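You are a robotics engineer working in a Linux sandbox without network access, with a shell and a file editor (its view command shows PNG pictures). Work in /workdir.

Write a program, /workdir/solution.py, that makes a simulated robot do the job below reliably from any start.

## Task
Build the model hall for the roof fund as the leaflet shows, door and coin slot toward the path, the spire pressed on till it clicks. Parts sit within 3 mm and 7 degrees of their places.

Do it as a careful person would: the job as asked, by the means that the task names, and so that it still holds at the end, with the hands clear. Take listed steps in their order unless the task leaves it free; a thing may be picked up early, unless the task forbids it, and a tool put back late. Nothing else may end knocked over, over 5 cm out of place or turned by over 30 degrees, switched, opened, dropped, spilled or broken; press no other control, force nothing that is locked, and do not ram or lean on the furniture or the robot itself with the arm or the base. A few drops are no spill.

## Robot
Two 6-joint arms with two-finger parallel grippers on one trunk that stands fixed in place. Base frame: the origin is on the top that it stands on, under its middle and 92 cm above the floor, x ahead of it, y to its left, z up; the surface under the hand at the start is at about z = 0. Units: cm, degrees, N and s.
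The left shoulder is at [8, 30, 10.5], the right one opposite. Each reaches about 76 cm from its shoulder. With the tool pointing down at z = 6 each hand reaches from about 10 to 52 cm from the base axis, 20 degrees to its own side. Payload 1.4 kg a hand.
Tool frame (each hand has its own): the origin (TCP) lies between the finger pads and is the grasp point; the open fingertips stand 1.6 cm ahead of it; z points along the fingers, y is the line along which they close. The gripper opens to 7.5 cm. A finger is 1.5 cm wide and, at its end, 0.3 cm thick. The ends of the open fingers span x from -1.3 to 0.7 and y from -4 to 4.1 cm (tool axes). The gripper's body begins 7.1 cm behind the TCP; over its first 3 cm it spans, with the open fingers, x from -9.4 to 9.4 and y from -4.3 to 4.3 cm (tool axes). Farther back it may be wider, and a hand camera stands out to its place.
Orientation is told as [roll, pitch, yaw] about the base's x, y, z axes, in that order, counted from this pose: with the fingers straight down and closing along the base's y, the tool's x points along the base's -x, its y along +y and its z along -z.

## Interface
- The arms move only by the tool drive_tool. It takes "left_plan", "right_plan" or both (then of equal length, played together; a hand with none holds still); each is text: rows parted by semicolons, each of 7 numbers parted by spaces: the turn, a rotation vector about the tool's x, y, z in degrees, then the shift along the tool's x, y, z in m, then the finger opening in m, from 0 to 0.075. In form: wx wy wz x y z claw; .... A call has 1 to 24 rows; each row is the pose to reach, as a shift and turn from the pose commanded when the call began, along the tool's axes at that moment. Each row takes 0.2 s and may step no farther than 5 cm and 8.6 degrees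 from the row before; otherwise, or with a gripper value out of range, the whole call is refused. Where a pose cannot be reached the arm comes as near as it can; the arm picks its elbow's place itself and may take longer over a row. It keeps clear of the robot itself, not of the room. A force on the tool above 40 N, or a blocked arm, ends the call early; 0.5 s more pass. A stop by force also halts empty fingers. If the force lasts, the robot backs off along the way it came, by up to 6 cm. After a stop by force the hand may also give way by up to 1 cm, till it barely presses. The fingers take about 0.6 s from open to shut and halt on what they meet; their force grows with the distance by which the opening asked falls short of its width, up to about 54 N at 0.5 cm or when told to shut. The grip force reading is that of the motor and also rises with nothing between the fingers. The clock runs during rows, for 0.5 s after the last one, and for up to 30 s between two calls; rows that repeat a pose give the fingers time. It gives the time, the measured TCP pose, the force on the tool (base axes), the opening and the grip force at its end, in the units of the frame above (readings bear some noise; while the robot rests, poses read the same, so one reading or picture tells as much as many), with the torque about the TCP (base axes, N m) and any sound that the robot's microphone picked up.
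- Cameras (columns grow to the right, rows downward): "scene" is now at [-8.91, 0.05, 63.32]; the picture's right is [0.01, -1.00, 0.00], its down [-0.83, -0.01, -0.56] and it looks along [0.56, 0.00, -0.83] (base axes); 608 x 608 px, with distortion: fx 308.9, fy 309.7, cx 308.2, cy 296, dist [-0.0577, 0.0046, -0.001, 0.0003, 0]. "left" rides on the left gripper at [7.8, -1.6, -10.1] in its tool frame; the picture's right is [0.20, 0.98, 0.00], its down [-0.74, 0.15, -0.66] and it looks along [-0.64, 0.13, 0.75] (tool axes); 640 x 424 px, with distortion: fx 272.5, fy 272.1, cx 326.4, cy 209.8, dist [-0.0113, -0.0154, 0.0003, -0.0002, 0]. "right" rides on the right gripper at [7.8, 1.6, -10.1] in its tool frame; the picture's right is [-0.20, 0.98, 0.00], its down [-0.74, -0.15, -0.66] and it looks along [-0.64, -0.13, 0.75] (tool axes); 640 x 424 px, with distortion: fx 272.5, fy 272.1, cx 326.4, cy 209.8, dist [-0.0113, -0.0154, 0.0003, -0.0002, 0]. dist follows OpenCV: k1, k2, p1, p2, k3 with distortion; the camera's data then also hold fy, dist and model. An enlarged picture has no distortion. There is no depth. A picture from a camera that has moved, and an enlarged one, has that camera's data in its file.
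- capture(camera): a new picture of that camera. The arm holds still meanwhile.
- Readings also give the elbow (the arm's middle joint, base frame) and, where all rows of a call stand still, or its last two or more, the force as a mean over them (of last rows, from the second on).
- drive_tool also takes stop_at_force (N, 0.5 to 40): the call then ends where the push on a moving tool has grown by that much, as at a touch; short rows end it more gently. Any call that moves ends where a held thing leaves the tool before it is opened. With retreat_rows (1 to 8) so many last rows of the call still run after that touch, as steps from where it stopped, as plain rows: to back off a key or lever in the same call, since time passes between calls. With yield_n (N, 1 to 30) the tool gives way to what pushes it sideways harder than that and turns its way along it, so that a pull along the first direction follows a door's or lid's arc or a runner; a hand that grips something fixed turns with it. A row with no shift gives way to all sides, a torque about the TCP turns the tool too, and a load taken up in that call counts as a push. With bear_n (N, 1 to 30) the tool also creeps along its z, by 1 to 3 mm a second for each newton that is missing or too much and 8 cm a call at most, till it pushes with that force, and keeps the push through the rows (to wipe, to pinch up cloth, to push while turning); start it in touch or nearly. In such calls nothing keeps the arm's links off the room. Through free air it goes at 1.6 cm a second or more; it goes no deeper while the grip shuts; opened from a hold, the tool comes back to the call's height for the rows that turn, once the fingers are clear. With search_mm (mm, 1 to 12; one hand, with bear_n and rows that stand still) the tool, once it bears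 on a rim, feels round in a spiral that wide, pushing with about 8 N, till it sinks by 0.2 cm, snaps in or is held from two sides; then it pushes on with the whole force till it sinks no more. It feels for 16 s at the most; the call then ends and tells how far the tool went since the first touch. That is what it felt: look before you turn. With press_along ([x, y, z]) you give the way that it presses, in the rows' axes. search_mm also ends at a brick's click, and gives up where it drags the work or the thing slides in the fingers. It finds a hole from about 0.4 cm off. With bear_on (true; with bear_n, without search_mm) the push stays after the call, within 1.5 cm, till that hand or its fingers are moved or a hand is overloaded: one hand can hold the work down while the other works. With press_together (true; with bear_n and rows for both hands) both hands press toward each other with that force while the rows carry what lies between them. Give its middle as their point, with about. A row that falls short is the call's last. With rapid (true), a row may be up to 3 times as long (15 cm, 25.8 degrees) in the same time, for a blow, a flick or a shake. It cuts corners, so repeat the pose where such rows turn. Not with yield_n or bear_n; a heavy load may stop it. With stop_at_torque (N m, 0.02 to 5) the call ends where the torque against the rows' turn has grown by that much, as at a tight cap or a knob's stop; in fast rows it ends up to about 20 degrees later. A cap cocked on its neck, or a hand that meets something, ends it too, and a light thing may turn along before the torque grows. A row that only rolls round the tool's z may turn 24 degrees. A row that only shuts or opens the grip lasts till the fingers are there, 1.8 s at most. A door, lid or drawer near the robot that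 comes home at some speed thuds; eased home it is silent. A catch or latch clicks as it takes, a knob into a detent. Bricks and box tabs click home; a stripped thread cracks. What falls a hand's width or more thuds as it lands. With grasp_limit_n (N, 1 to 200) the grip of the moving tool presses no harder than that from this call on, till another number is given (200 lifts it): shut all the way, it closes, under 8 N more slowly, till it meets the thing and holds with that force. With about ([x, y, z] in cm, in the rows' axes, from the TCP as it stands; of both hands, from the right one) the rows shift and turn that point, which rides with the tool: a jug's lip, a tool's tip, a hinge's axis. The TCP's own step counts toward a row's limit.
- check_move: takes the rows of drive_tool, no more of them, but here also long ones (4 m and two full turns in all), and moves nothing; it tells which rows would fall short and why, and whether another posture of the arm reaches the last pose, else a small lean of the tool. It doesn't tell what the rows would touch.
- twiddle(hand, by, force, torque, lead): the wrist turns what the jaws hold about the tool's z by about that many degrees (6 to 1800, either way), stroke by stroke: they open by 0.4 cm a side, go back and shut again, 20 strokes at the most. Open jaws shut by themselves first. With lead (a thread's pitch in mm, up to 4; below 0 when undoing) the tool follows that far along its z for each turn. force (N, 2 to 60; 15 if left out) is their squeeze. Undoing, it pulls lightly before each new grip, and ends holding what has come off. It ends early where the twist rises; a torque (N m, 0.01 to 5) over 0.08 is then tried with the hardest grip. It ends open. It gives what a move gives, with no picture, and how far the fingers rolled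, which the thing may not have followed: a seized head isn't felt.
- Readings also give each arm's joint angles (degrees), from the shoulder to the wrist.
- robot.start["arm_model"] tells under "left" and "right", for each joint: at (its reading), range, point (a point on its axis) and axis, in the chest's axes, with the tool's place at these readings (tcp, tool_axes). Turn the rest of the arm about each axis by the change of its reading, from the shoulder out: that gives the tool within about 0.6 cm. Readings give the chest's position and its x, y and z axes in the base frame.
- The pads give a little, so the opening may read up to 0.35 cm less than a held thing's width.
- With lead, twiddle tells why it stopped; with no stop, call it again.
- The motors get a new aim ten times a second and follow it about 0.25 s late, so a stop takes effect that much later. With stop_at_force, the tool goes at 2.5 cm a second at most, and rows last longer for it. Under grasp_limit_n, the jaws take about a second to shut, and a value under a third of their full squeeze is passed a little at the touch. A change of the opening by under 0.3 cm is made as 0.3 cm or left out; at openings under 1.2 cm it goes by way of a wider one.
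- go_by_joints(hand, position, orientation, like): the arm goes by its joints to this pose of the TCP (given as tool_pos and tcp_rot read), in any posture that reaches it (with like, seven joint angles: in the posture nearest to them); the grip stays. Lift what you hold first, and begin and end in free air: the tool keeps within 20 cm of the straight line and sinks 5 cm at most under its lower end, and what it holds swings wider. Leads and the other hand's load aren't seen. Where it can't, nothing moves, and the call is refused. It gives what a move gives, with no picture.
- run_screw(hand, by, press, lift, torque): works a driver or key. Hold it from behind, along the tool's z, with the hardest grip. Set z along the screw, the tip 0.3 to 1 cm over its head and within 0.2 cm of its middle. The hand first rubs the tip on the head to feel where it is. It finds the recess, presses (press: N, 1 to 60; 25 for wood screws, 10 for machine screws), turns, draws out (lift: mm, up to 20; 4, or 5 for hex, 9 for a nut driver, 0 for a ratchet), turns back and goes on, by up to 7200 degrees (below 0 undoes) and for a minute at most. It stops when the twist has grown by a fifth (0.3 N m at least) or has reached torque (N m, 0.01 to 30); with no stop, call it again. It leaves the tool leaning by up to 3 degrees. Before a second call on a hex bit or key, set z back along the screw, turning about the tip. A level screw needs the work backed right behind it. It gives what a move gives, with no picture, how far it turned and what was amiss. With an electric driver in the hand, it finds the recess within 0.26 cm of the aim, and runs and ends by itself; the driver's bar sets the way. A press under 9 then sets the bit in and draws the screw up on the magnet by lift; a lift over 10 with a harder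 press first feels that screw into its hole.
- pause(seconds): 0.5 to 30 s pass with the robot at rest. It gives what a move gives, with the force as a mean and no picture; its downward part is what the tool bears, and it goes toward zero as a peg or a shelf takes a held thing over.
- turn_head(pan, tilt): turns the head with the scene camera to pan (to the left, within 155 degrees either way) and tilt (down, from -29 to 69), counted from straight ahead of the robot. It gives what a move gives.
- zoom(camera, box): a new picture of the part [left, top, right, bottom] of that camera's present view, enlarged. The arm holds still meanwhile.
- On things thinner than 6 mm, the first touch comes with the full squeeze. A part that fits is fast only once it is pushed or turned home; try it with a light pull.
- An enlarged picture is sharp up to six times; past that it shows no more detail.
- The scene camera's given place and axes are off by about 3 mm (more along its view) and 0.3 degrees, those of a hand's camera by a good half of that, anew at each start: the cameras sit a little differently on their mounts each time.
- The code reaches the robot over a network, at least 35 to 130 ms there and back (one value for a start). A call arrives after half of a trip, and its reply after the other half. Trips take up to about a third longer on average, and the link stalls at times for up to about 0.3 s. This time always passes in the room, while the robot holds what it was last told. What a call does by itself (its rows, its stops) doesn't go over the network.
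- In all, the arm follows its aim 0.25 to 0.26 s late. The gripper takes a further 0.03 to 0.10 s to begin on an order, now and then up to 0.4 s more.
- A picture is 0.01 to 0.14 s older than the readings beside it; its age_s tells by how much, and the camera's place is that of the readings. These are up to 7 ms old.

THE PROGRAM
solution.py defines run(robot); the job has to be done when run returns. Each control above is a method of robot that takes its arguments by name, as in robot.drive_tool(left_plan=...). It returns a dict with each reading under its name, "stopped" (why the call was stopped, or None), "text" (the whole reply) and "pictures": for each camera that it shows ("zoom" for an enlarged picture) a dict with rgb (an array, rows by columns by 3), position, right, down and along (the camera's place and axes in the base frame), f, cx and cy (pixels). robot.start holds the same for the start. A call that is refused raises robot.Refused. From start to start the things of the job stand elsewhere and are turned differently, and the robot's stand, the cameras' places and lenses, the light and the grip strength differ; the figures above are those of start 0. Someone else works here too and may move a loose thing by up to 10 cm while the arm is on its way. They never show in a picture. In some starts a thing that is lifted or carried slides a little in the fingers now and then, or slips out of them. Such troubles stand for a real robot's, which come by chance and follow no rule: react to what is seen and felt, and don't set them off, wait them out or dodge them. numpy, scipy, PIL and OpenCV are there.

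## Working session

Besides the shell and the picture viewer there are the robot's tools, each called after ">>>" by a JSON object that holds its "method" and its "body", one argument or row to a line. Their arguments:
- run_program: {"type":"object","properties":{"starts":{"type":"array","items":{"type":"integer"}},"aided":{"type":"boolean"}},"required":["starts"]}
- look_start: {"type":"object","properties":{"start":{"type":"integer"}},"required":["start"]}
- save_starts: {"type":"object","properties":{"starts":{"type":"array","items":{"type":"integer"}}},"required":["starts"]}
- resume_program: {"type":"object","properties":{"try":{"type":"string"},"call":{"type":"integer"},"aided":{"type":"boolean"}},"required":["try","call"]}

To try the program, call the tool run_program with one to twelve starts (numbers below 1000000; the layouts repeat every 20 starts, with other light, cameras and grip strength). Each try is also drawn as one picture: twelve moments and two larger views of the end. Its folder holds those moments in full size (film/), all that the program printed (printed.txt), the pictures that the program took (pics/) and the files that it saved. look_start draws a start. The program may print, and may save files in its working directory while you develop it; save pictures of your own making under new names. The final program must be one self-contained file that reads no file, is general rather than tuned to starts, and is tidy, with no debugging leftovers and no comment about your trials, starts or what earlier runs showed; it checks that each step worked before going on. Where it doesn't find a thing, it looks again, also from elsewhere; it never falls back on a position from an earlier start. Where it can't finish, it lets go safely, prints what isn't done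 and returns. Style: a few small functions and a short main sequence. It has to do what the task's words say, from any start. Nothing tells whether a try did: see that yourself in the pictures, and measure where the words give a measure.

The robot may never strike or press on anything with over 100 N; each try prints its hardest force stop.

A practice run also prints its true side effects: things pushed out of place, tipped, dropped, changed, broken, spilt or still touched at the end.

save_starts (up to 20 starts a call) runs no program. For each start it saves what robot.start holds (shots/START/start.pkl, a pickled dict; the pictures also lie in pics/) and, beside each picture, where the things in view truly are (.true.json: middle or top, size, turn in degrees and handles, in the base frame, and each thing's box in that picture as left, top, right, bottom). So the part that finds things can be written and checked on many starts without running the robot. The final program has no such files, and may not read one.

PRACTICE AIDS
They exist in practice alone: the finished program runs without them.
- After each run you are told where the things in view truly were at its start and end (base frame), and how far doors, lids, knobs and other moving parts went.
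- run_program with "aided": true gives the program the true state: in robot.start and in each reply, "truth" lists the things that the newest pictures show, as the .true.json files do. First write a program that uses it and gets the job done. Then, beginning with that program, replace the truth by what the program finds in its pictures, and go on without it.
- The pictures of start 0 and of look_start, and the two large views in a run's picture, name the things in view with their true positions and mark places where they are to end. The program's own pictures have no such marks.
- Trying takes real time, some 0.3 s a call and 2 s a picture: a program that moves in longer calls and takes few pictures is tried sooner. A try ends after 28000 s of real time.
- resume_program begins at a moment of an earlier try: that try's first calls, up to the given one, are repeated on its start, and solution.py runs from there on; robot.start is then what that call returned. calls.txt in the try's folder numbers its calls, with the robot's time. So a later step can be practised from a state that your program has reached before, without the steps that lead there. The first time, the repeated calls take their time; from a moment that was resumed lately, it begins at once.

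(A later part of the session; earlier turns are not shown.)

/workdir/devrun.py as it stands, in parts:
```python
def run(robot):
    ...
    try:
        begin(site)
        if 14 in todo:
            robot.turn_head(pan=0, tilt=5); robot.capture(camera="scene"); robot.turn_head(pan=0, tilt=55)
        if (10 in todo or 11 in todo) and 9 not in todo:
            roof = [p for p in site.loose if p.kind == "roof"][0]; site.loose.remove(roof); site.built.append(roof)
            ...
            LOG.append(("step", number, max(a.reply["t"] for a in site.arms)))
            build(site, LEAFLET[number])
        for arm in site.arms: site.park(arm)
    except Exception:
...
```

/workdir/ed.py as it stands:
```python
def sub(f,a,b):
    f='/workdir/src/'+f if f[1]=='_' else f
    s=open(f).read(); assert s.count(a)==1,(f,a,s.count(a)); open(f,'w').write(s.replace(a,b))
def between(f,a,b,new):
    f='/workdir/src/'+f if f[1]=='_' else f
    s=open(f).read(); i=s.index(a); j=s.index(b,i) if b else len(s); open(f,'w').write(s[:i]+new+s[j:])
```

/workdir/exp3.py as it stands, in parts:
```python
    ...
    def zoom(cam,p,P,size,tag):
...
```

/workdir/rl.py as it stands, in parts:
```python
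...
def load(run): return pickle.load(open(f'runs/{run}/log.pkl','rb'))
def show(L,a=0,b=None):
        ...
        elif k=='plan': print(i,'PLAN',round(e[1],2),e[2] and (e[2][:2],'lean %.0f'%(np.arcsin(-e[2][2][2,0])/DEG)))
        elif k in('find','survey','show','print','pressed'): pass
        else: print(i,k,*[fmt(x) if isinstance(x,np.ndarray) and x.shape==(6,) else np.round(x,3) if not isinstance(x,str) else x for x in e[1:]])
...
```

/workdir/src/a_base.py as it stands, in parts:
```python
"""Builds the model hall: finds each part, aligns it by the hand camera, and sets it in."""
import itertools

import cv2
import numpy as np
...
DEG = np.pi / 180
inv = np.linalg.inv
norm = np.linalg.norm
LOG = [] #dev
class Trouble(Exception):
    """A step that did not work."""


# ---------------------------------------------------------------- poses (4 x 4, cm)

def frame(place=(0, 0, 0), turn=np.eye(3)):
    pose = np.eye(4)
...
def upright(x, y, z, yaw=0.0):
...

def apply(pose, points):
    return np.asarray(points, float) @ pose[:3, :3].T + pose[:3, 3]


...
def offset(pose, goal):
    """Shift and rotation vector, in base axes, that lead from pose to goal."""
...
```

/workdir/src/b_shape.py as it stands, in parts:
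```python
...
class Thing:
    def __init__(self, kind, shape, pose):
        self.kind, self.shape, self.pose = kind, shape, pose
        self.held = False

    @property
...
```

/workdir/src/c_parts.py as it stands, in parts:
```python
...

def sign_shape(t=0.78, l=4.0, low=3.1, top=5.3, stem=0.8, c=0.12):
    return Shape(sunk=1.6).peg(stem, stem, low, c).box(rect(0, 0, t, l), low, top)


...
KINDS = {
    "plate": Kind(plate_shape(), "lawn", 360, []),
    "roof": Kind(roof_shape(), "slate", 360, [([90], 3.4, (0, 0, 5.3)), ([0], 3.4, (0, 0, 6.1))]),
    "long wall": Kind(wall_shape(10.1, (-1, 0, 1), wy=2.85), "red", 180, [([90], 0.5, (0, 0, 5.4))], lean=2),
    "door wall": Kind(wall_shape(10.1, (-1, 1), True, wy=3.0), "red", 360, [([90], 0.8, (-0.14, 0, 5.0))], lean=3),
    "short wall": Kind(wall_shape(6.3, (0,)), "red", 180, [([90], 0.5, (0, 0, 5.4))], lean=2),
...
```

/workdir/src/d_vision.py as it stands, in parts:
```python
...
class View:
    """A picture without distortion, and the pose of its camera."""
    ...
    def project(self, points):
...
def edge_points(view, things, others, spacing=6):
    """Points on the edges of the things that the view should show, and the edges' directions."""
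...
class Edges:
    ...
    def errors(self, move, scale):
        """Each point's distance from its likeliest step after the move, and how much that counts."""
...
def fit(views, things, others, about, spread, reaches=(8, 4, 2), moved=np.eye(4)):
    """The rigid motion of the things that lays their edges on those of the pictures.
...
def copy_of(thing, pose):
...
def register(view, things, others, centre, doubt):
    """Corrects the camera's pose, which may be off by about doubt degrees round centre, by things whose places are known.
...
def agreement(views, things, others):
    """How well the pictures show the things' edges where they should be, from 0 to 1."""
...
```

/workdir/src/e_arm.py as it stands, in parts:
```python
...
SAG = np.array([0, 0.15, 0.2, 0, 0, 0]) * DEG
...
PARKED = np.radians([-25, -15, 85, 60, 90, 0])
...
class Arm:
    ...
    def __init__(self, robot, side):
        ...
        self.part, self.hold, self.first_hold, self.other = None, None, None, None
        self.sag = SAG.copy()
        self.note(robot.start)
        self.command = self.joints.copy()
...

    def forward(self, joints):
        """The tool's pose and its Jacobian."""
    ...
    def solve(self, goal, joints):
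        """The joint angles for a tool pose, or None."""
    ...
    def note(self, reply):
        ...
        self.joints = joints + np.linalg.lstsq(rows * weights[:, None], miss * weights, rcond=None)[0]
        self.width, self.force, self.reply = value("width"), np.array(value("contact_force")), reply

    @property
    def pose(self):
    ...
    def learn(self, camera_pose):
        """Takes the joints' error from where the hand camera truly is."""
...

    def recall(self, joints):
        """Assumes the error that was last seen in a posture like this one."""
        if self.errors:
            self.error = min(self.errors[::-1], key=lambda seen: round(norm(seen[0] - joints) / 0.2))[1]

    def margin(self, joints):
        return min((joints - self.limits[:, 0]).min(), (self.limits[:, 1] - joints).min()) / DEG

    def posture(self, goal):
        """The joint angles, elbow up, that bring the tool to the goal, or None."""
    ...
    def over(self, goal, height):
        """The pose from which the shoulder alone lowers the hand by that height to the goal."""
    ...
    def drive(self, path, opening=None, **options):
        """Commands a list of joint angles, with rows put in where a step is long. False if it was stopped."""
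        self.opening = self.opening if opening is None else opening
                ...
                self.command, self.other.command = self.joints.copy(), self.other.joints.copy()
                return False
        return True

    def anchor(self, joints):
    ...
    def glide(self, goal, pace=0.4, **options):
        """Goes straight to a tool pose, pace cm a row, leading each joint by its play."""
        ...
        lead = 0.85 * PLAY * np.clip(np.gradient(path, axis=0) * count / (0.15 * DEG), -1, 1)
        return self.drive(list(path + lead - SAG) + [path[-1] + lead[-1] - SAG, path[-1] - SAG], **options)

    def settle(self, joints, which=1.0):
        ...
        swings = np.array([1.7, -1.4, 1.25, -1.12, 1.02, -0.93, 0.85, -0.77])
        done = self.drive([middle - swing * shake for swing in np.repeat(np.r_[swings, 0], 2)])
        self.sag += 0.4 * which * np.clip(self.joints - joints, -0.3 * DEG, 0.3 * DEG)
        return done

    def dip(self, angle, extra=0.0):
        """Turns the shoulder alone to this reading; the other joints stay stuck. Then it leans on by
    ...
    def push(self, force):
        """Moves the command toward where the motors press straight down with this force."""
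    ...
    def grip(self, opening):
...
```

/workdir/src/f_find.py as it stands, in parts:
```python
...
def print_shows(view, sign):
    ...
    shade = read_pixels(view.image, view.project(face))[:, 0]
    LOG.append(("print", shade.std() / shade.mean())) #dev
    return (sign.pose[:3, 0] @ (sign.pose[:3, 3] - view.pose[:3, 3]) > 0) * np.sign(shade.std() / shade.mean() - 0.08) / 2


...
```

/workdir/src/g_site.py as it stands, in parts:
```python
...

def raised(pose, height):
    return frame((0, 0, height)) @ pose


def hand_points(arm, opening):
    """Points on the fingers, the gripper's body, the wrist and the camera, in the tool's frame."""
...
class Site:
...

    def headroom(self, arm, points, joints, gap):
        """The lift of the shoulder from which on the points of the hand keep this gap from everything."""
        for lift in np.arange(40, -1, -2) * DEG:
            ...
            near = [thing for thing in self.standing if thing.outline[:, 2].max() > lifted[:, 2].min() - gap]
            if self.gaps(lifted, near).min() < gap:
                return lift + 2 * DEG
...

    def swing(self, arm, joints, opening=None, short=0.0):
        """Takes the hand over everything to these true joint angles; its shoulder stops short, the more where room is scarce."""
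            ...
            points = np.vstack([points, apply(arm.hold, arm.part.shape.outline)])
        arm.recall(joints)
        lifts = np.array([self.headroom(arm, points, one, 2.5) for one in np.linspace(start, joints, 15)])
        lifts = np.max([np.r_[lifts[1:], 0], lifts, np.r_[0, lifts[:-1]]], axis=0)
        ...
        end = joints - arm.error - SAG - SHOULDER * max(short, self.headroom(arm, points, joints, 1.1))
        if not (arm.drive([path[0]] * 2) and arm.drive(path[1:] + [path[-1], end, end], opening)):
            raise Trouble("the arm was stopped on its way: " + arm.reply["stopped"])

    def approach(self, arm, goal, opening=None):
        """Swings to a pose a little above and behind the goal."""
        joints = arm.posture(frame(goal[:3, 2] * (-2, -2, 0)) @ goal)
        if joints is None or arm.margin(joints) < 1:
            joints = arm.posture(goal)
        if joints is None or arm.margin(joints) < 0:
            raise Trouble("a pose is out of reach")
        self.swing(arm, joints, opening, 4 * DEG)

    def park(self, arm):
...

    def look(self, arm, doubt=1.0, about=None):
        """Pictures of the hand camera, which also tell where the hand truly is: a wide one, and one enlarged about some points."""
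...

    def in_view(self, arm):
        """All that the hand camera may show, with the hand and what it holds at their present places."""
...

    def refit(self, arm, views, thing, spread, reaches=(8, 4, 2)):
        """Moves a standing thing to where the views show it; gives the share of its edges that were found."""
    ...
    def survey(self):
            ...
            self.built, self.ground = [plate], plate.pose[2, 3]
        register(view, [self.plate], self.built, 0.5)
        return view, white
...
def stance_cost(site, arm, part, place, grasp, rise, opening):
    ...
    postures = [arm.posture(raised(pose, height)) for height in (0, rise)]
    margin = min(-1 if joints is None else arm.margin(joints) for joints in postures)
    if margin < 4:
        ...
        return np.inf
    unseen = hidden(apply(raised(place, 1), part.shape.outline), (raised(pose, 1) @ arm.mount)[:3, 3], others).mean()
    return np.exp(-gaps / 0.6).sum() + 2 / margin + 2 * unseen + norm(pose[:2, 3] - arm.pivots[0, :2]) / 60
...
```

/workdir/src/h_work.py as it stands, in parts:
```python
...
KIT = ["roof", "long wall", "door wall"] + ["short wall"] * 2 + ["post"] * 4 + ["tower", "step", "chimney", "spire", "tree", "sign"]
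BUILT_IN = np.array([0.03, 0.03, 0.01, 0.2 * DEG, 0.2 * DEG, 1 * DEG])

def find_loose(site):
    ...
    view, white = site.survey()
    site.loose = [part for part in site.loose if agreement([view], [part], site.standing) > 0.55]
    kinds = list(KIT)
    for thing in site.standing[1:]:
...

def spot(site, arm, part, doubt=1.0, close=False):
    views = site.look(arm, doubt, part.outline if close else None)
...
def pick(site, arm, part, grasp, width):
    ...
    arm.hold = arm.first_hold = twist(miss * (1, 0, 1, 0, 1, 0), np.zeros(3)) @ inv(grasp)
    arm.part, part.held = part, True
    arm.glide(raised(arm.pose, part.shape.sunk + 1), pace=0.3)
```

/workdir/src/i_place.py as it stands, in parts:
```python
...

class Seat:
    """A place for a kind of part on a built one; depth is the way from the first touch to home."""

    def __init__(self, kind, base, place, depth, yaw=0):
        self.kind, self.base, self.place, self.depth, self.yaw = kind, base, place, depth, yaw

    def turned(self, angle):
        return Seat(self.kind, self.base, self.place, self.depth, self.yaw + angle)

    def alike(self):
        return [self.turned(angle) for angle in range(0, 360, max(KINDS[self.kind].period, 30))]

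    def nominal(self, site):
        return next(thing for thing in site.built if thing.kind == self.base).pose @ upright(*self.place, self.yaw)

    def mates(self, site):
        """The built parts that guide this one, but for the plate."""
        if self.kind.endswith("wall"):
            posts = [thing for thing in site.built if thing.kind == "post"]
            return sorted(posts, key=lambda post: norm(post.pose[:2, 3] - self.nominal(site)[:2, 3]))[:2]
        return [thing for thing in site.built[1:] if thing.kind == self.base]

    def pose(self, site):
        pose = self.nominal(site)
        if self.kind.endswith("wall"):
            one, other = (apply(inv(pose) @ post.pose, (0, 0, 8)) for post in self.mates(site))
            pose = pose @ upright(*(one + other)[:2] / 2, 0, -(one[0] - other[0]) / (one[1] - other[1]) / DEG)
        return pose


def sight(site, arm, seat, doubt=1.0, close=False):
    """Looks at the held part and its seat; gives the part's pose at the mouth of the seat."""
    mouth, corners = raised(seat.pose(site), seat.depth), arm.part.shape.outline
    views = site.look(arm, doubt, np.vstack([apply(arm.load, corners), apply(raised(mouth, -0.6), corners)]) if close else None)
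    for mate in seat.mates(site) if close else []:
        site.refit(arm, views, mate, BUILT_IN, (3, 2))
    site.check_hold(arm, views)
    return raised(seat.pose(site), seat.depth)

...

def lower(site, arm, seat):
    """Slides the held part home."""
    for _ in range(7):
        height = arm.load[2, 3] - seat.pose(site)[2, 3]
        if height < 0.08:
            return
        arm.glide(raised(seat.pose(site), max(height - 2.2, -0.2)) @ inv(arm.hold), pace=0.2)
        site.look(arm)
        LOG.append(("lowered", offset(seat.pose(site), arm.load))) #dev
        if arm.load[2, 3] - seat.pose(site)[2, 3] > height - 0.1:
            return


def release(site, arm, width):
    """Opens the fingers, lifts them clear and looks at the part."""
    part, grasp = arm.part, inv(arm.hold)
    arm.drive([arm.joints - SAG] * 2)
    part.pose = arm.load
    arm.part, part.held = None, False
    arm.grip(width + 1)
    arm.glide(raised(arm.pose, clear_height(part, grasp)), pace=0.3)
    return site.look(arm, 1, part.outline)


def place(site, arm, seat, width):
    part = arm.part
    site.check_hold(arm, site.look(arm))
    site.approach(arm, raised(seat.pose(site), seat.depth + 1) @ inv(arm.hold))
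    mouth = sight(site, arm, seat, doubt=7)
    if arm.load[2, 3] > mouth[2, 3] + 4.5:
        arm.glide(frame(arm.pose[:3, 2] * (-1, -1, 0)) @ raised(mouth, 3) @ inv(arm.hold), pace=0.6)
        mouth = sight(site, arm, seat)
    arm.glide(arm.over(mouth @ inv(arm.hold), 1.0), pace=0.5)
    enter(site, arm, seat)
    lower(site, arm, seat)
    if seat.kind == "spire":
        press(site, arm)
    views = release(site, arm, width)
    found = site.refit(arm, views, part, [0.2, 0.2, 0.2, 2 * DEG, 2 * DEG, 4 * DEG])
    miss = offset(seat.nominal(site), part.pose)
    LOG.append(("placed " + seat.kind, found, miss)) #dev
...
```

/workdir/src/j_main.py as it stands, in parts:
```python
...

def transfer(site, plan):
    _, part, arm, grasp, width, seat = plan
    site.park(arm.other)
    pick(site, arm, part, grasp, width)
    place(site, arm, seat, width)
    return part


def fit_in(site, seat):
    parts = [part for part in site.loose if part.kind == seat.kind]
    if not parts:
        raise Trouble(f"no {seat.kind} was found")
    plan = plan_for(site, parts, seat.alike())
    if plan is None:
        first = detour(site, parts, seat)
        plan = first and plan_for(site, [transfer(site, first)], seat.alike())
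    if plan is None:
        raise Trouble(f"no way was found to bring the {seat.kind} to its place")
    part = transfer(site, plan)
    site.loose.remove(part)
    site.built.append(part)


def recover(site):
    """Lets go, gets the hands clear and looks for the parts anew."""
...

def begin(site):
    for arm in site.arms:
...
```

View /workdir/pics/m.png

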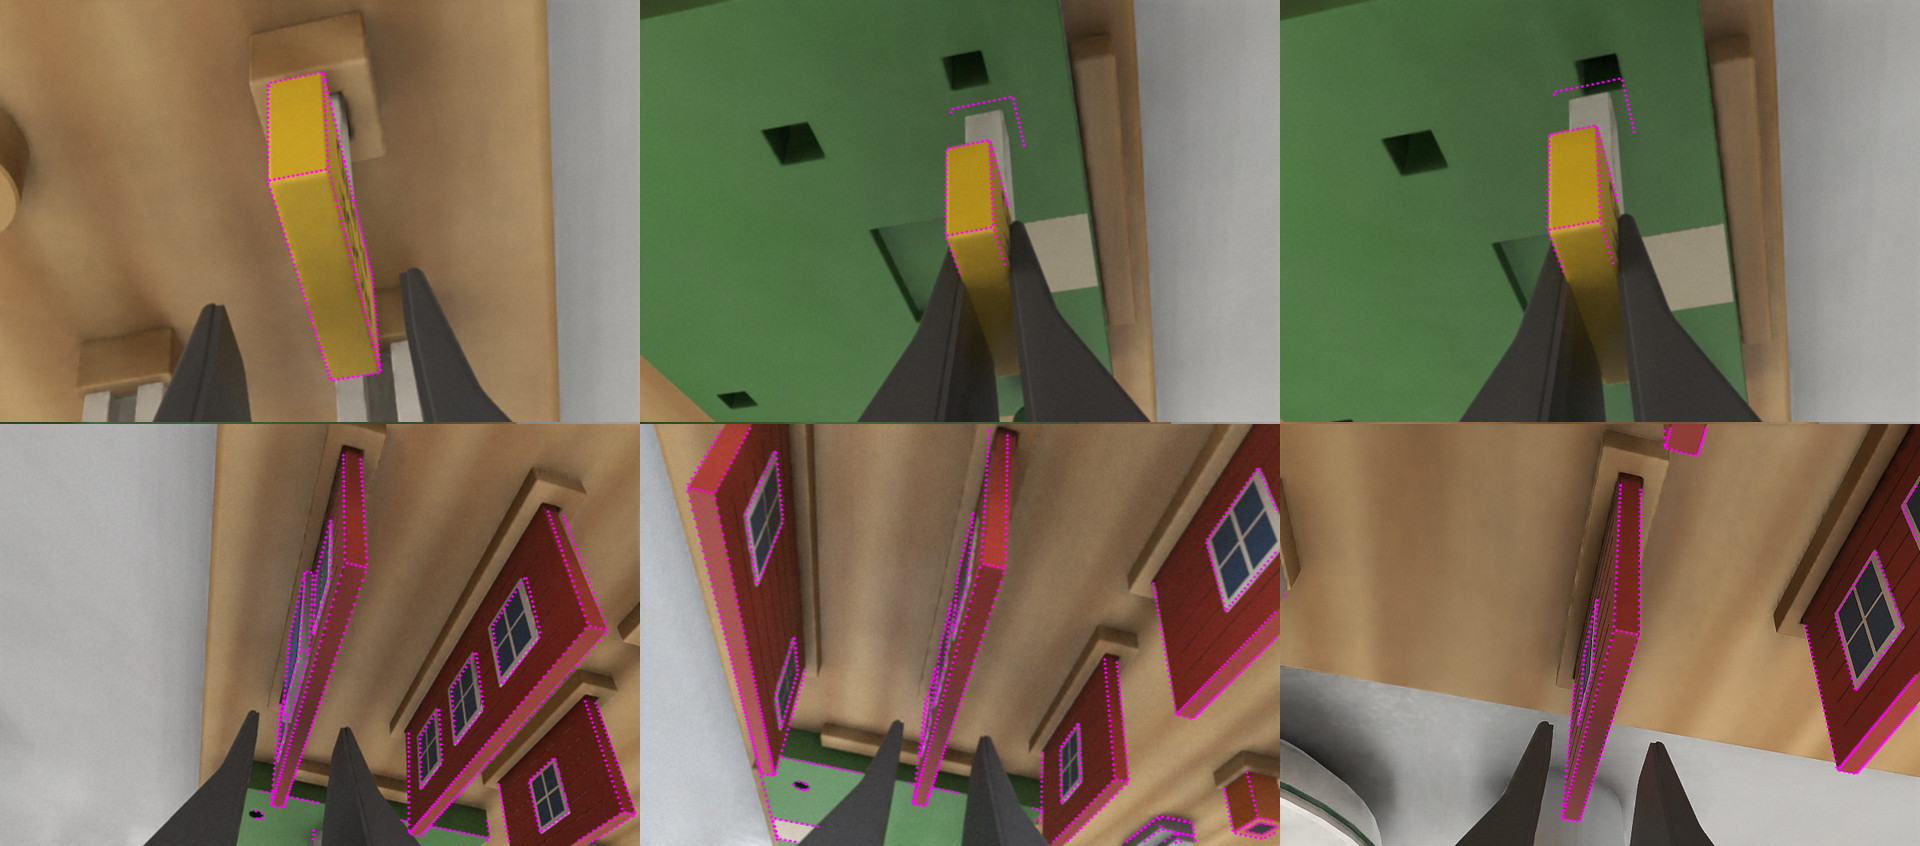

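```bash
cd /workdir; python3 - <<'E'
from ed import *
sub('c_parts.py','t=0.78, l=4.0, low=3.1, top=5.3, stem=0.8','t=0.77, l=4.0, low=3.1, top=5.3, stem=0.79')
sub('b_shape.py','        self.held = False\n','        self.held, self.strayed = False, False\n')
between('e_arm.py','    def recall(','    def margin(','''    def recall(self, joints):
        """Assumes that the tool is off as it was last seen to be in a posture like this one."""
        if self.errors:
            seen, error = min(self.errors[::-1], key=lambda sample: round(norm(sample[0] - joints) / 0.2))
            place = (self.forward(joints)[0] + self.forward(seen + error)[0] - self.forward(seen)[0])[:3, 3]
            true = self.solve(frame(place, self.forward(joints + error)[0][:3, :3]), joints + error)
            self.error = error if true is None else true - joints

''')
sub('e_arm.py','        self.sag = SAG.copy()\n','        self.sag, self.clicked = SAG.copy(), False\n')
sub('e_arm.py','''np.array(value("contact_force")), reply
''','''np.array(value("contact_force")), reply
        self.clicked |= bool(re.search(r"heard:.*(snap|click)", reply["text"]))
''')
sub('a_base.py','import itertools\n','import itertools\nimport re\n')
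sub('e_arm.py',' False if it was stopped."""','"""')
sub('e_arm.py','''                return False
        return True
''','''                raise Stopped(self.reply["stopped"])
''')
sub('a_base.py','''    """A step that did not work."""
''','''    """A step that did not work."""


class Stopped(Trouble):
    """A move that the robot ended early."""
''')
s=open('src/e_arm.py').read().replace('return self.drive(','self.drive(').replace('done = self.drive(','self.drive(').replace('        return done\n','')
s+='''
    def still_holds(self):
        """Whether the part is yet between the fingers; if not, it is given up."""
        if self.part:
            self.grip(0)
            if self.width < 0.15:
                self.part.held, self.part.strayed, self.part = False, True, None
        return self.part is not None

    def rise(self, height):
        """Goes straight up as far as the arm reaches, and the rest of the way by the shoulder."""
        for share in (1, 0.6, 0.3, 0):
            goal = raised(self.pose, height * share)
            joints = self.solve(goal, self.joints + self.error)
            if joints is not None and self.margin(joints - self.error) > -1:
                self.glide(goal, pace=0.3)
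                break
        if share < 1:
            self.dip(self.joints[1] - shoulder_turn(self, height * (1 - share)))
'''
open('src/e_arm.py','w').write(s)
sub('g_site.py','''def raised(pose, height):
    return frame((0, 0, height)) @ pose


''','')
sub('a_base.py','def apply(','''def raised(pose, height):
    return frame((0, 0, height)) @ pose


def apply(''')
sub('g_site.py','''        if not (arm.drive([path[0]] * 2) and arm.drive(path[1:] + [path[-1], end, end], opening)):
            raise Trouble("the arm was stopped on its way: " + arm.reply["stopped"])
''','''        arm.drive([path[0]] * 2)
        arm.drive(path[1:] + [path[-1], end, end], opening)
''')
sub('g_site.py','def headroom(self, arm, points, joints, gap):','def headroom(self, arm, points, joints, gap, floor=0.0):')
sub('g_site.py','keep this gap from everything."""','keep this gap from everything and stay above the floor."""')
sub('g_site.py','if self.gaps(lifted, near).min() < gap:','if lifted[:, 2].min() < self.ground + floor or self.gaps(lifted, near).min() < gap:')
sub('g_site.py','self.headroom(arm, points, one, 2.5)','self.headroom(arm, points, one, 2.5, 8)')
sub('g_site.py','''        arm.recall(joints)
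        lifts''','''        lifts''')
sub('g_site.py','''        joints = arm.posture(frame(goal[:3, 2] * (-2, -2, 0)) @ goal)
        if joints is None or arm.margin(joints) < 1:
            joints = arm.posture(goal)
        if joints is None or arm.margin(joints) < 0:
            raise Trouble("a pose is out of reach")
        self.swing(arm, joints, opening, 4 * DEG)
''','''        for back in (2, 0):
            joints = arm.posture(frame(goal[:3, 2] * (-back, -back, 0)) @ goal)
            if joints is not None and arm.margin(joints) > 0:
                return self.swing(arm, joints, opening, 4 * DEG)
        raise Trouble("a pose is out of reach")
''')
sub('g_site.py','''        lifts = np.array([self.headroom''','''        arm.recall(joints)
        lifts = np.array([self.headroom''')
between('g_site.py','    def look(','    def in_view(','''    def locate(self, arm, view, doubt):
        """Tells from a picture of the hand camera where the hand truly is; False if it can't. Loose parts
        that are missing where they stood are marked, and no longer gone by."""
        marks = [thing for thing in self.standing if not thing.strayed]
        view.pose = arm.pose @ arm.mount
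        found = register(view, marks, self.in_view(arm), arm.pose[:3, 3], doubt)
        if 0.4 < found < 0.82:
            others = self.in_view(arm)
            gone = [part for part in self.loose if part in marks and len(edge_points(view, [part], others)[0]) > 25
                    and agreement([view], [part], others) < 0.25]
            if len(gone) == 1:
                marks.remove(gone[0])
                found = register(view, marks, others, arm.pose[:3, 3], 0.5)
                gone[0].strayed = found > 0.75
                LOG.append(("strayed " + gone[0].kind, found)) #dev
        if found > 0.62:
            arm.learn(view.pose)
        LOG.append(("located", found)) #dev
        return found > 0.62

    def look(self, arm, doubt=0.8, about=None, needed=True):
        """Pictures of the hand camera, which also tell where the hand truly is: a wide one, and one enlarged about some points."""
        views = [View(self.robot.capture(camera=arm.side)["pictures"][arm.side])]
        wide = views[0]
        located = self.locate(arm, wide, doubt)
        found = LOG[-1][1] #dev
        wide.pose = arm.pose @ arm.mount
        if about is not None and located:
            pixels = np.clip(wide.project(about), 0, wide.size)
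            half = wide.size / 2 * np.clip(((np.ptp(pixels, axis=0) + 24) / wide.size).max(), 0.25, 0.8)
            middle = np.clip((pixels.min(0) + pixels.max(0)) / 2, half, wide.size - half)
            box = [int(value) for value in np.r_[middle - half, middle + half]]
            views.append(View(self.robot.zoom(camera=arm.side, box=box)["pictures"]["zoom"]))
            views[1].pose = wide.pose
            marks = self.built if arm.part else [thing for thing in self.standing if not thing.strayed]
            motion, found = fit(views, marks, self.in_view(arm), wide.pose, [0.1] * 3 + [0.4 * DEG] * 3, (4, 2))
            if found > 0.5:
                arm.learn(inv(motion) @ wide.pose)
        for view in views:
            view.pose = arm.pose @ arm.mount
            LOG.append(("look", arm.side, view, [copy_of(t, t.pose) for t in self.in_view(arm)], found, arm.joints, arm.error)) #dev
        if needed and not located:
            raise Trouble("the hand camera does not show what it should")
        return views

''')
sub('g_site.py','register(view, [self.plate], self.built, 0.5)','register(view, self.built, self.built, view.pose[:3, 3], 0.4)')
between('g_site.py','    margin = min(-1 if joints','    unseen =','''    margin = min(-1 if joints is None else min(arm.margin(joints), joints[2] / DEG - 28) for joints in postures)
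    if margin < 4:
        return np.inf
    hand = hand_points(arm, opening)
    fingers, body = (np.vstack([apply(raised(pose, height), points) for height in np.linspace(0, rise, 4)])
                     for points in (hand[hand[:, 2] > -6.7], hand[hand[:, 2] <= -6.7]))
    gaps = np.minimum(site.gaps(fingers, others), site.gaps(body, others) - 0.8)
    if gaps.min() < 0.05:
        return np.inf
''')
between('h_work.py','    site.loose = [part for','    kinds = list','''    site.loose = [part for part in site.loose if not part.strayed and agreement([view], [part], site.standing) > 0.55]
''')
sub('h_work.py','def spot(site, arm, part, doubt=1.0','def spot(site, arm, part, doubt=0.8')
sub('h_work.py','doubt=7','doubt=2.5')
sub('h_work.py','''< 0.55:
        raise''','''< 0.55:
        part.strayed = True
        raise''')
sub('h_work.py','''    arm.part, part.held = part, True
    arm.glide(raised(arm.pose, part.shape.sunk + 1), pace=0.3)''','''    arm.part, part.held, arm.clicked = part, True, False
    arm.rise(part.shape.sunk + 1)''')
between('i_place.py','class Seat:','def sight(','''class Seat:
    """A place for a kind of part on a built one; depth is the way from the first touch to home."""

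    def __init__(self, kind, base, place, depth, yaw=0):
        self.kind, self.base, self.place, self.depth, self.yaw = kind, base, place, depth, yaw
        self.in_grooves = kind.endswith("wall") and depth > 3

    def turned(self, angle):
        return Seat(self.kind, self.base, self.place, self.depth, self.yaw + angle)

    def alike(self):
        return [self.turned(angle) for angle in range(0, 360, max(KINDS[self.kind].period, 30))]

    def nominal(self, site):
        return next(thing for thing in site.built if thing.kind == self.base).pose @ upright(*self.place, self.yaw)

    def mates(self, site):
        """The built parts that guide this one, but for the plate."""
        if self.in_grooves:
            posts = [thing for thing in site.built if thing.kind == "post"]
            return sorted(posts, key=lambda post: norm(post.pose[:2, 3] - self.nominal(site)[:2, 3]))[:2]
        return [thing for thing in site.built[1:] if thing.kind == self.base]

    def pose(self, site):
        pose = self.nominal(site)
        if self.in_grooves:
            one, other = (apply(inv(pose) @ post.pose, (0, 0, 8)) for post in self.mates(site))
            pose = pose @ upright(*(one + other)[:2] / 2, 0, -(one[0] - other[0]) / (one[1] - other[1]) / DEG)
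        return pose


def present_seat(site, part):
    """The place where a loose part stands, as a seat to put it back in."""
    pose = inv(site.plate.pose) @ part.pose
    return Seat(part.kind, "plate", pose[:3, 3], part.shape.sunk, np.arctan2(pose[1, 0], pose[0, 0]) / DEG)


''')
sub('i_place.py','def sight(site, arm, seat, doubt=1.0','def sight(site, arm, seat, doubt=0.8')
between('i_place.py','def lower(',None,'''def lower(site, arm, seat):
    """Slides the held part home, with a tremor where it sticks."""
    height, stuck = arm.load[2, 3] - seat.pose(site)[2, 3], 0
    while height > 0.08 and stuck < (3 if height > 0.35 else 1):
        if stuck:
            arm.dip(arm.joints[1] + shoulder_turn(arm, 0.1), DEG)
        arm.glide(raised(seat.pose(site), max(height - 2.2, -0.2)) @ inv(arm.hold), pace=0.2)
        site.look(arm, needed=False)
        LOG.append(("lowered", offset(seat.pose(site), arm.load))) #dev
        before, height = height, arm.load[2, 3] - seat.pose(site)[2, 3]
        stuck += height > before - 0.1
    if height > 0.6:
        raise Trouble(f"the {seat.kind} sticks on its way in")


def press(arm):
    """Presses the held part down, harder and harder, till it clicks."""
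    for force in (5, 8, 11, 14, 17, 20, 22, 24, 26, 28, 30, 30, 32, 32):
        if not arm.clicked:
            arm.push(force)
            LOG.append(("pressed", arm.reply["text"], force, arm.command, arm.joints, arm.force)) #dev
    arm.drive(np.linspace(arm.command, arm.joints - SAG, 6))
    if not arm.clicked:
        raise Trouble(f"the {arm.part.kind} did not click")


def release(arm, width):
    """Opens the fingers and lifts them clear of the part."""
    part, grasp = arm.part, inv(arm.hold)
    arm.drive([arm.joints - SAG] * 2)
    part.pose = arm.load
    arm.part, part.held = None, False
    arm.grip(width + 1)
    arm.rise(clear_height(part, grasp))


def check_seated(site, arm, part, seat):
    """Sees whether the part has come to rest in its seat."""
    views = site.look(arm, about=part.outline, needed=False)
    let_go_at = part.pose
    if seat.depth:
        part.pose = seat.pose(site)
    found = site.refit(arm, views, part, SEATED if seat.depth else KINDS[part.kind].standing)
    miss = offset(seat.nominal(site), part.pose)
    LOG.append(("placed " + seat.kind, found, miss)) #dev
    if seat.kind == "spire" and arm.clicked or found > 0.55 and norm(miss[:3]) < 0.25 and norm(miss[3:5]) < 2.5 * DEG:
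        part.pose = seat.pose(site)
        site.refit(arm, views, part, BUILT_IN, (5, 3, 2))
    elif seat.depth or found < 0.55:
        part.pose = part.pose if found > 0.55 else let_go_at
        raise Trouble(f"the {seat.kind} does not sit in its place")


def place(site, arm, seat, width):
    part = arm.part
    site.check_hold(arm, site.look(arm, needed=False))
    site.approach(arm, raised(seat.pose(site), seat.depth + 1) @ inv(arm.hold))
    mouth = sight(site, arm, seat, doubt=2.5)
    if arm.load[2, 3] > mouth[2, 3] + 4.5:
        arm.glide(frame(arm.pose[:3, 2] * (-1, -1, 0)) @ raised(mouth, 3) @ inv(arm.hold), pace=0.6)
        mouth = sight(site, arm, seat)
    arm.glide(arm.over(mouth @ inv(arm.hold), 1.0), pace=0.5)
    if seat.depth:
        enter(site, arm, seat)
    lower(site, arm, seat)
    if seat.base == "tower":
        press(arm)
    release(arm, width)
    check_seated(site, arm, part, seat)


def withdraw(site, arm, seat):
    """Takes the held part back out of a seat that it may be in."""
    arm.drive([arm.joints - SAG] * 2)
    height = seat.pose(site)[2, 3] + seat.depth + 1.5 - arm.load[2, 3]
    arm.rise(np.clip(height, 0.5, seat.depth + 1.5))


def set_down(site, arm, seat, width):
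    """Lowers the held part onto a seat as well as it is known to lie in the fingers, and lets go."""
    goal = seat.pose(site) @ inv(arm.hold)
    site.approach(arm, raised(goal, seat.depth + 1))
    site.look(arm, 2.5, needed=False)
    arm.glide(raised(goal, seat.depth + 1))
    site.look(arm, needed=False)
    arm.glide(goal, pace=0.2)
    release(arm, width)
''')
sub('h_work.py','BUILT_IN =','SEATED = np.array([0.04, 0.04, 0.5, DEG, DEG, 3 * DEG])\nBUILT_IN =')
between('j_main.py','def transfer(','def fit_in(','''def transfer(site, plan):
    """Takes a part to its seat. If it won't go in at two tries, it is put back."""
    _, part, arm, grasp, width, seat = plan
    site.park(arm.other)
    pick(site, arm, part, grasp, width)
    origin = present_seat(site, part)
    for goal in (seat, seat, origin):
        try:
            place(site, arm, goal, width)
            break
        except Trouble as trouble:
            LOG.append(("trouble", "held: " + str(trouble))) #dev
            if not arm.still_holds():
                raise
            print("Trying anew:", trouble)
            withdraw(site, arm, goal)
    if arm.part:
        set_down(site, arm, origin, width)
    if goal is origin:
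        raise Trouble(f"the {part.kind} was put back")
    return part


''')
between('j_main.py','def recover(','def begin(','''def clear_hands(site):
    """Lets go and gets the hands up from the work."""
    for arm in site.arms:
        if arm.still_holds():
            release(arm, arm.width)
        elif norm(arm.joints - PARKED) > 10 * DEG:
            arm.grip(min(max(arm.opening, arm.width + 1), 7.5))
            arm.rise(2)


def build(site, seat):
    """Builds one part in. After a mishap it clears the hands, looks at the board anew and tries again."""
    afresh = any(part.strayed for part in site.loose)
    for _ in range(5):
        try:
            if afresh:
                clear_hands(site)
                find_loose(site)
            return fit_in(site, seat)
        except Trouble as trouble:
            print("Trying anew:", trouble)
            LOG.append(("trouble", str(trouble))) #dev
            afresh = True
    raise Trouble(f"the {seat.kind} could not be built in")


''')
sub('f_find.py','''    LOG.append(("print", shade.std() / shade.mean())) #dev
''','')
sub('/workdir/devrun.py','''        if 14 in todo:
            robot.turn_head(pan=0, tilt=5); robot.capture(camera="scene"); robot.turn_head(pan=0, tilt=55)
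''','')
sub('/workdir/devrun.py','            build(site, LEAFLET[number])\n','            build(site, LEAFLET[number])\n')
E
./mk.sh; sed -i "s/'print','pressed')/'print','pressed','located')/" rl.py; python3 tplan.py "[(0,0),(-5,10)]" > o1.txt 2>&1 & cd /workdir; python3 tplan.py "[(0,-10),(0,5)]" > o2.txt 2>&1; wait; cat o1.txt o2.txt
```

```text
(0, 0)
   post       1.91 right lean 16 yaw -0->90 [ 56. 100.  39.] [ 64.  79. -44.] 15.0s
   post       2.44 right lean 16 yaw -0->90 [ 64. 101.  45.] [ 64.  79. -44.] 15.7s
   post       2.19 left lean 20 yaw -0->-90 [ 69. 109.  67.] [ 59.  73. -58.] 2.2s
   post       1.74 right lean 16 yaw -0->90 [53. 99. 32.] [ 58.  80. -36.] 1.0s
   post       1.95 left lean 16 yaw -90->-90 [ 66.  82. -30.] [ 58.  78. -49.] 0.7s
   short wall 2.44 left lean 16 yaw -90->-0 [ 63.  75. -74.] [ 58. 100.  36.] 1.3s
   short wall 3.41 left lean 20 yaw 90->-0 [ 68. 110.  92.] [ 62. 106.  50.] 0.8s
   long wall  2.38 left lean 20 yaw -90->-90 [ 64.  70. -82.] [ 61.  74. -50.] 0.6s
   door wall  1.77 left lean 12 yaw -90->-90 [ 66.  79. -72.] [ 62.  82. -40.] 0.4s
   step       3.07 left lean 8 yaw -90->-90 [ 68.  83. -62.] [ 56.  86. -32.] 8.5s
   step       4.61 left lean 40 yaw -0->-0 [ 42. 127.  64.] [ 36. 125.  57.] 10.1s
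   roof       2.21 right lean 28 yaw -0->-0 [ 41. 101.  21.] [ 77. 114.  55.] 0.7s
   chimney    2.39 left lean 24 yaw -0->-90 [39. 97. 15.] [ 75.  73. -44.] 1.1s
   tower      2.49 left lean 24 yaw 90->-0 [ 69. 114.  93.] [ 74. 107.  45.] 1.1s
   spire      3.18 left lean 28 yaw -0->-60 [28. 94.  7.] [ 67.  82. -16.] 5.6s
   tree       3.57 right lean 36 yaw -30->-0 [ 44. 121.  56.] [ 62. 125.  72.] 8.1s
   sign       4.17 right lean 28 yaw -0->-0 [ 47. 104.  28.] [ 52. 115.  62.] 1.3s
(-5, 10)
   post       1.93 left lean 8 yaw 180->-0 [  71.   82. -110.] [63. 95. 37.] 2.8s
   post       1.73 left lean 12 yaw -0->-90 [ 63. 100.  57.] [ 64.  79. -67.] 1.8s
   post       1.73 left lean 16 yaw -90->-0 [ 54.  85. -19.] [ 58. 102.  50.] 1.3s
   post       1.65 left lean 16 yaw -90->-90 [ 57.  83. -27.] [ 64.  76. -62.] 0.6s
   short wall 2.20 left lean 16 yaw 90->0 [ 60. 105.  67.] [58. 97. 24.] 1.2s
   short wall 2.34 left lean 16 yaw -90->-0 [ 68.  74. -94.] [ 59. 101.  44.] 0.7s
   long wall  2.00 left lean 16 yaw 90->-90 [ 66. 106.  76.] [ 63.  76. -59.] 0.6s
   door wall  1.97 left lean 8 yaw -90->-90 [  76.   82. -105.] [ 65.  84. -45.] 0.4s
   step       2.71 left lean 4 yaw -90->-90 [ 60.  86. -71.] [ 59.  88. -34.] 9.0s
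   step       4.28 left lean 40 yaw -0->-0 [ 54. 128.  70.] [ 44. 125.  57.] 10.6s
   roof       1.66 left lean 20 yaw -0->-0 [ 71. 105.  46.] [ 70. 102.  36.] 0.5s
   chimney    1.85 left lean 20 yaw -0->-0 [40. 90.  1.] [ 72. 103.  41.] 1.0s
   tower      2.01 left lean 24 yaw 90->-0 [ 57. 113.  76.] [ 72. 105.  37.] 0.8s
   spire      2.91 left lean 24 yaw -0->-30 [32. 86. -9.] [72. 93.  6.] 4.9s
   tree       3.31 left lean 36 yaw -90->-0 [ 31.  74. -24.] [ 58. 118.  48.] 10.8s
   sign       3.41 right lean -8 yaw 180->180 [  62.   98. -108.] [ 68.  98. -99.] 1.5s
(0, -10)
   post       1.85 right lean 8 yaw -90->90 [72. 98. 99.] [ 67.  84. -53.] 2.5s
   post       1.80 right lean 16 yaw 90->-0 [ 62.  76. -61.] [ 65. 102.  46.] 1.6s
   post       1.55 right lean 12 yaw -0->90 [56. 92. 11.] [ 60.  81. -47.] 1.0s
   post       1.67 right lean 16 yaw -0->-0 [52. 96. 23.] [ 63. 103.  54.] 0.7s
   short wall 2.89 left lean 16 yaw -90->-0 [ 62.  75. -73.] [ 65. 102.  48.] 1.3s
   short wall 4.07 right lean 24 yaw 90->0 [ 64.  76. -35.] [ 51. 105.  38.] 0.7s
   long wall  3.03 left lean 24 yaw -90->-90 [ 55.  69. -62.] [ 60.  74. -40.] 0.7s
   door wall  2.17 left lean 16 yaw -90->-90 [ 56.  78. -50.] [ 63.  81. -32.] 0.5s
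   step       3.64 left lean 12 yaw -90->-90 [ 76.  80. -53.] [ 57.  85. -25.] 8.1s
   step       4.62 right lean 40 yaw -0->-0 [ 42. 127.  65.] [ 36. 125.  57.] 9.7s
   roof       1.59 right lean 20 yaw -0->-0 [49. 93.  7.] [ 73. 104.  45.] 0.4s
   chimney    3.09 right lean 36 yaw 90->-0 [ 56.  63. -45.] [ 55. 113.  37.] 1.4s
   tower      2.82 left lean 32 yaw -0->-90 [26. 98. 12.] [ 66.  70. -37.] 1.2s
   spire      3.52 left lean 32 yaw -30->-60 [24. 84. -9.] [63. 86. -6.] 7.2s
   tree       3.35 right lean 36 yaw -30->-0 [ 35. 110.  29.] [ 50. 124.  67.] 9.2s
   sign       3.99 right lean 28 yaw -0->-0 [48. 86. -7.] [ 48. 112.  51.] 1.3s
(0, 5)
   post       2.62 left lean 4 yaw 180->-0 [  73.   86. -113.] [73. 92. 38.] 3.3s
   post       2.00 left lean 16 yaw -0->-90 [ 66. 103.  56.] [ 62.  76. -64.] 1.9s
   post       1.82 right lean 16 yaw -0->90 [ 56. 102.  48.] [ 61.  81. -32.] 1.1s
   post       1.95 left lean 16 yaw -90->-90 [ 67.  82. -29.] [ 60.  76. -57.] 0.7s
   short wall 2.37 left lean 16 yaw -90->-0 [ 65.  74. -83.] [57. 98. 29.] 1.3s
   short wall 2.58 left lean 16 yaw 90->-0 [ 64. 106.  80.] [ 62. 101.  44.] 0.7s
   long wall  2.27 left lean 16 yaw -90->-90 [ 67.  74. -92.] [ 64.  77. -56.] 0.6s
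   door wall  1.73 left lean 12 yaw -90->-90 [ 69.  78. -88.] [ 62.  81. -46.] 0.4s
   step       2.95 left lean 8 yaw -90->-90 [ 66.  83. -68.] [ 55.  85. -38.] 8.6s
   step       4.49 left lean 40 yaw -0->-0 [ 41. 126.  59.] [ 34. 123.  51.] 10.2s
   roof       2.94 left lean 40 yaw -90->-90 [ 51.  61. -42.] [ 60.  54. -59.] 0.9s
   chimney    2.18 left lean 20 yaw -0->-0 [44. 93.  8.] [ 75. 104.  41.] 1.2s
   tower      2.23 left lean 24 yaw 90->-0 [ 65. 114.  85.] [ 71. 105.  38.] 1.0s
   spire      3.08 left lean 24 yaw -0->-30 [34. 90. -0.] [70. 93.  8.] 5.1s
   tree       3.52 left lean 36 yaw -90->-0 [ 39.  72. -26.] [ 44. 117.  44.] 9.3s
   sign       4.28 right lean 28 yaw -0->-0 [ 47. 109.  41.] [ 56. 116.  66.] 1.3s
```

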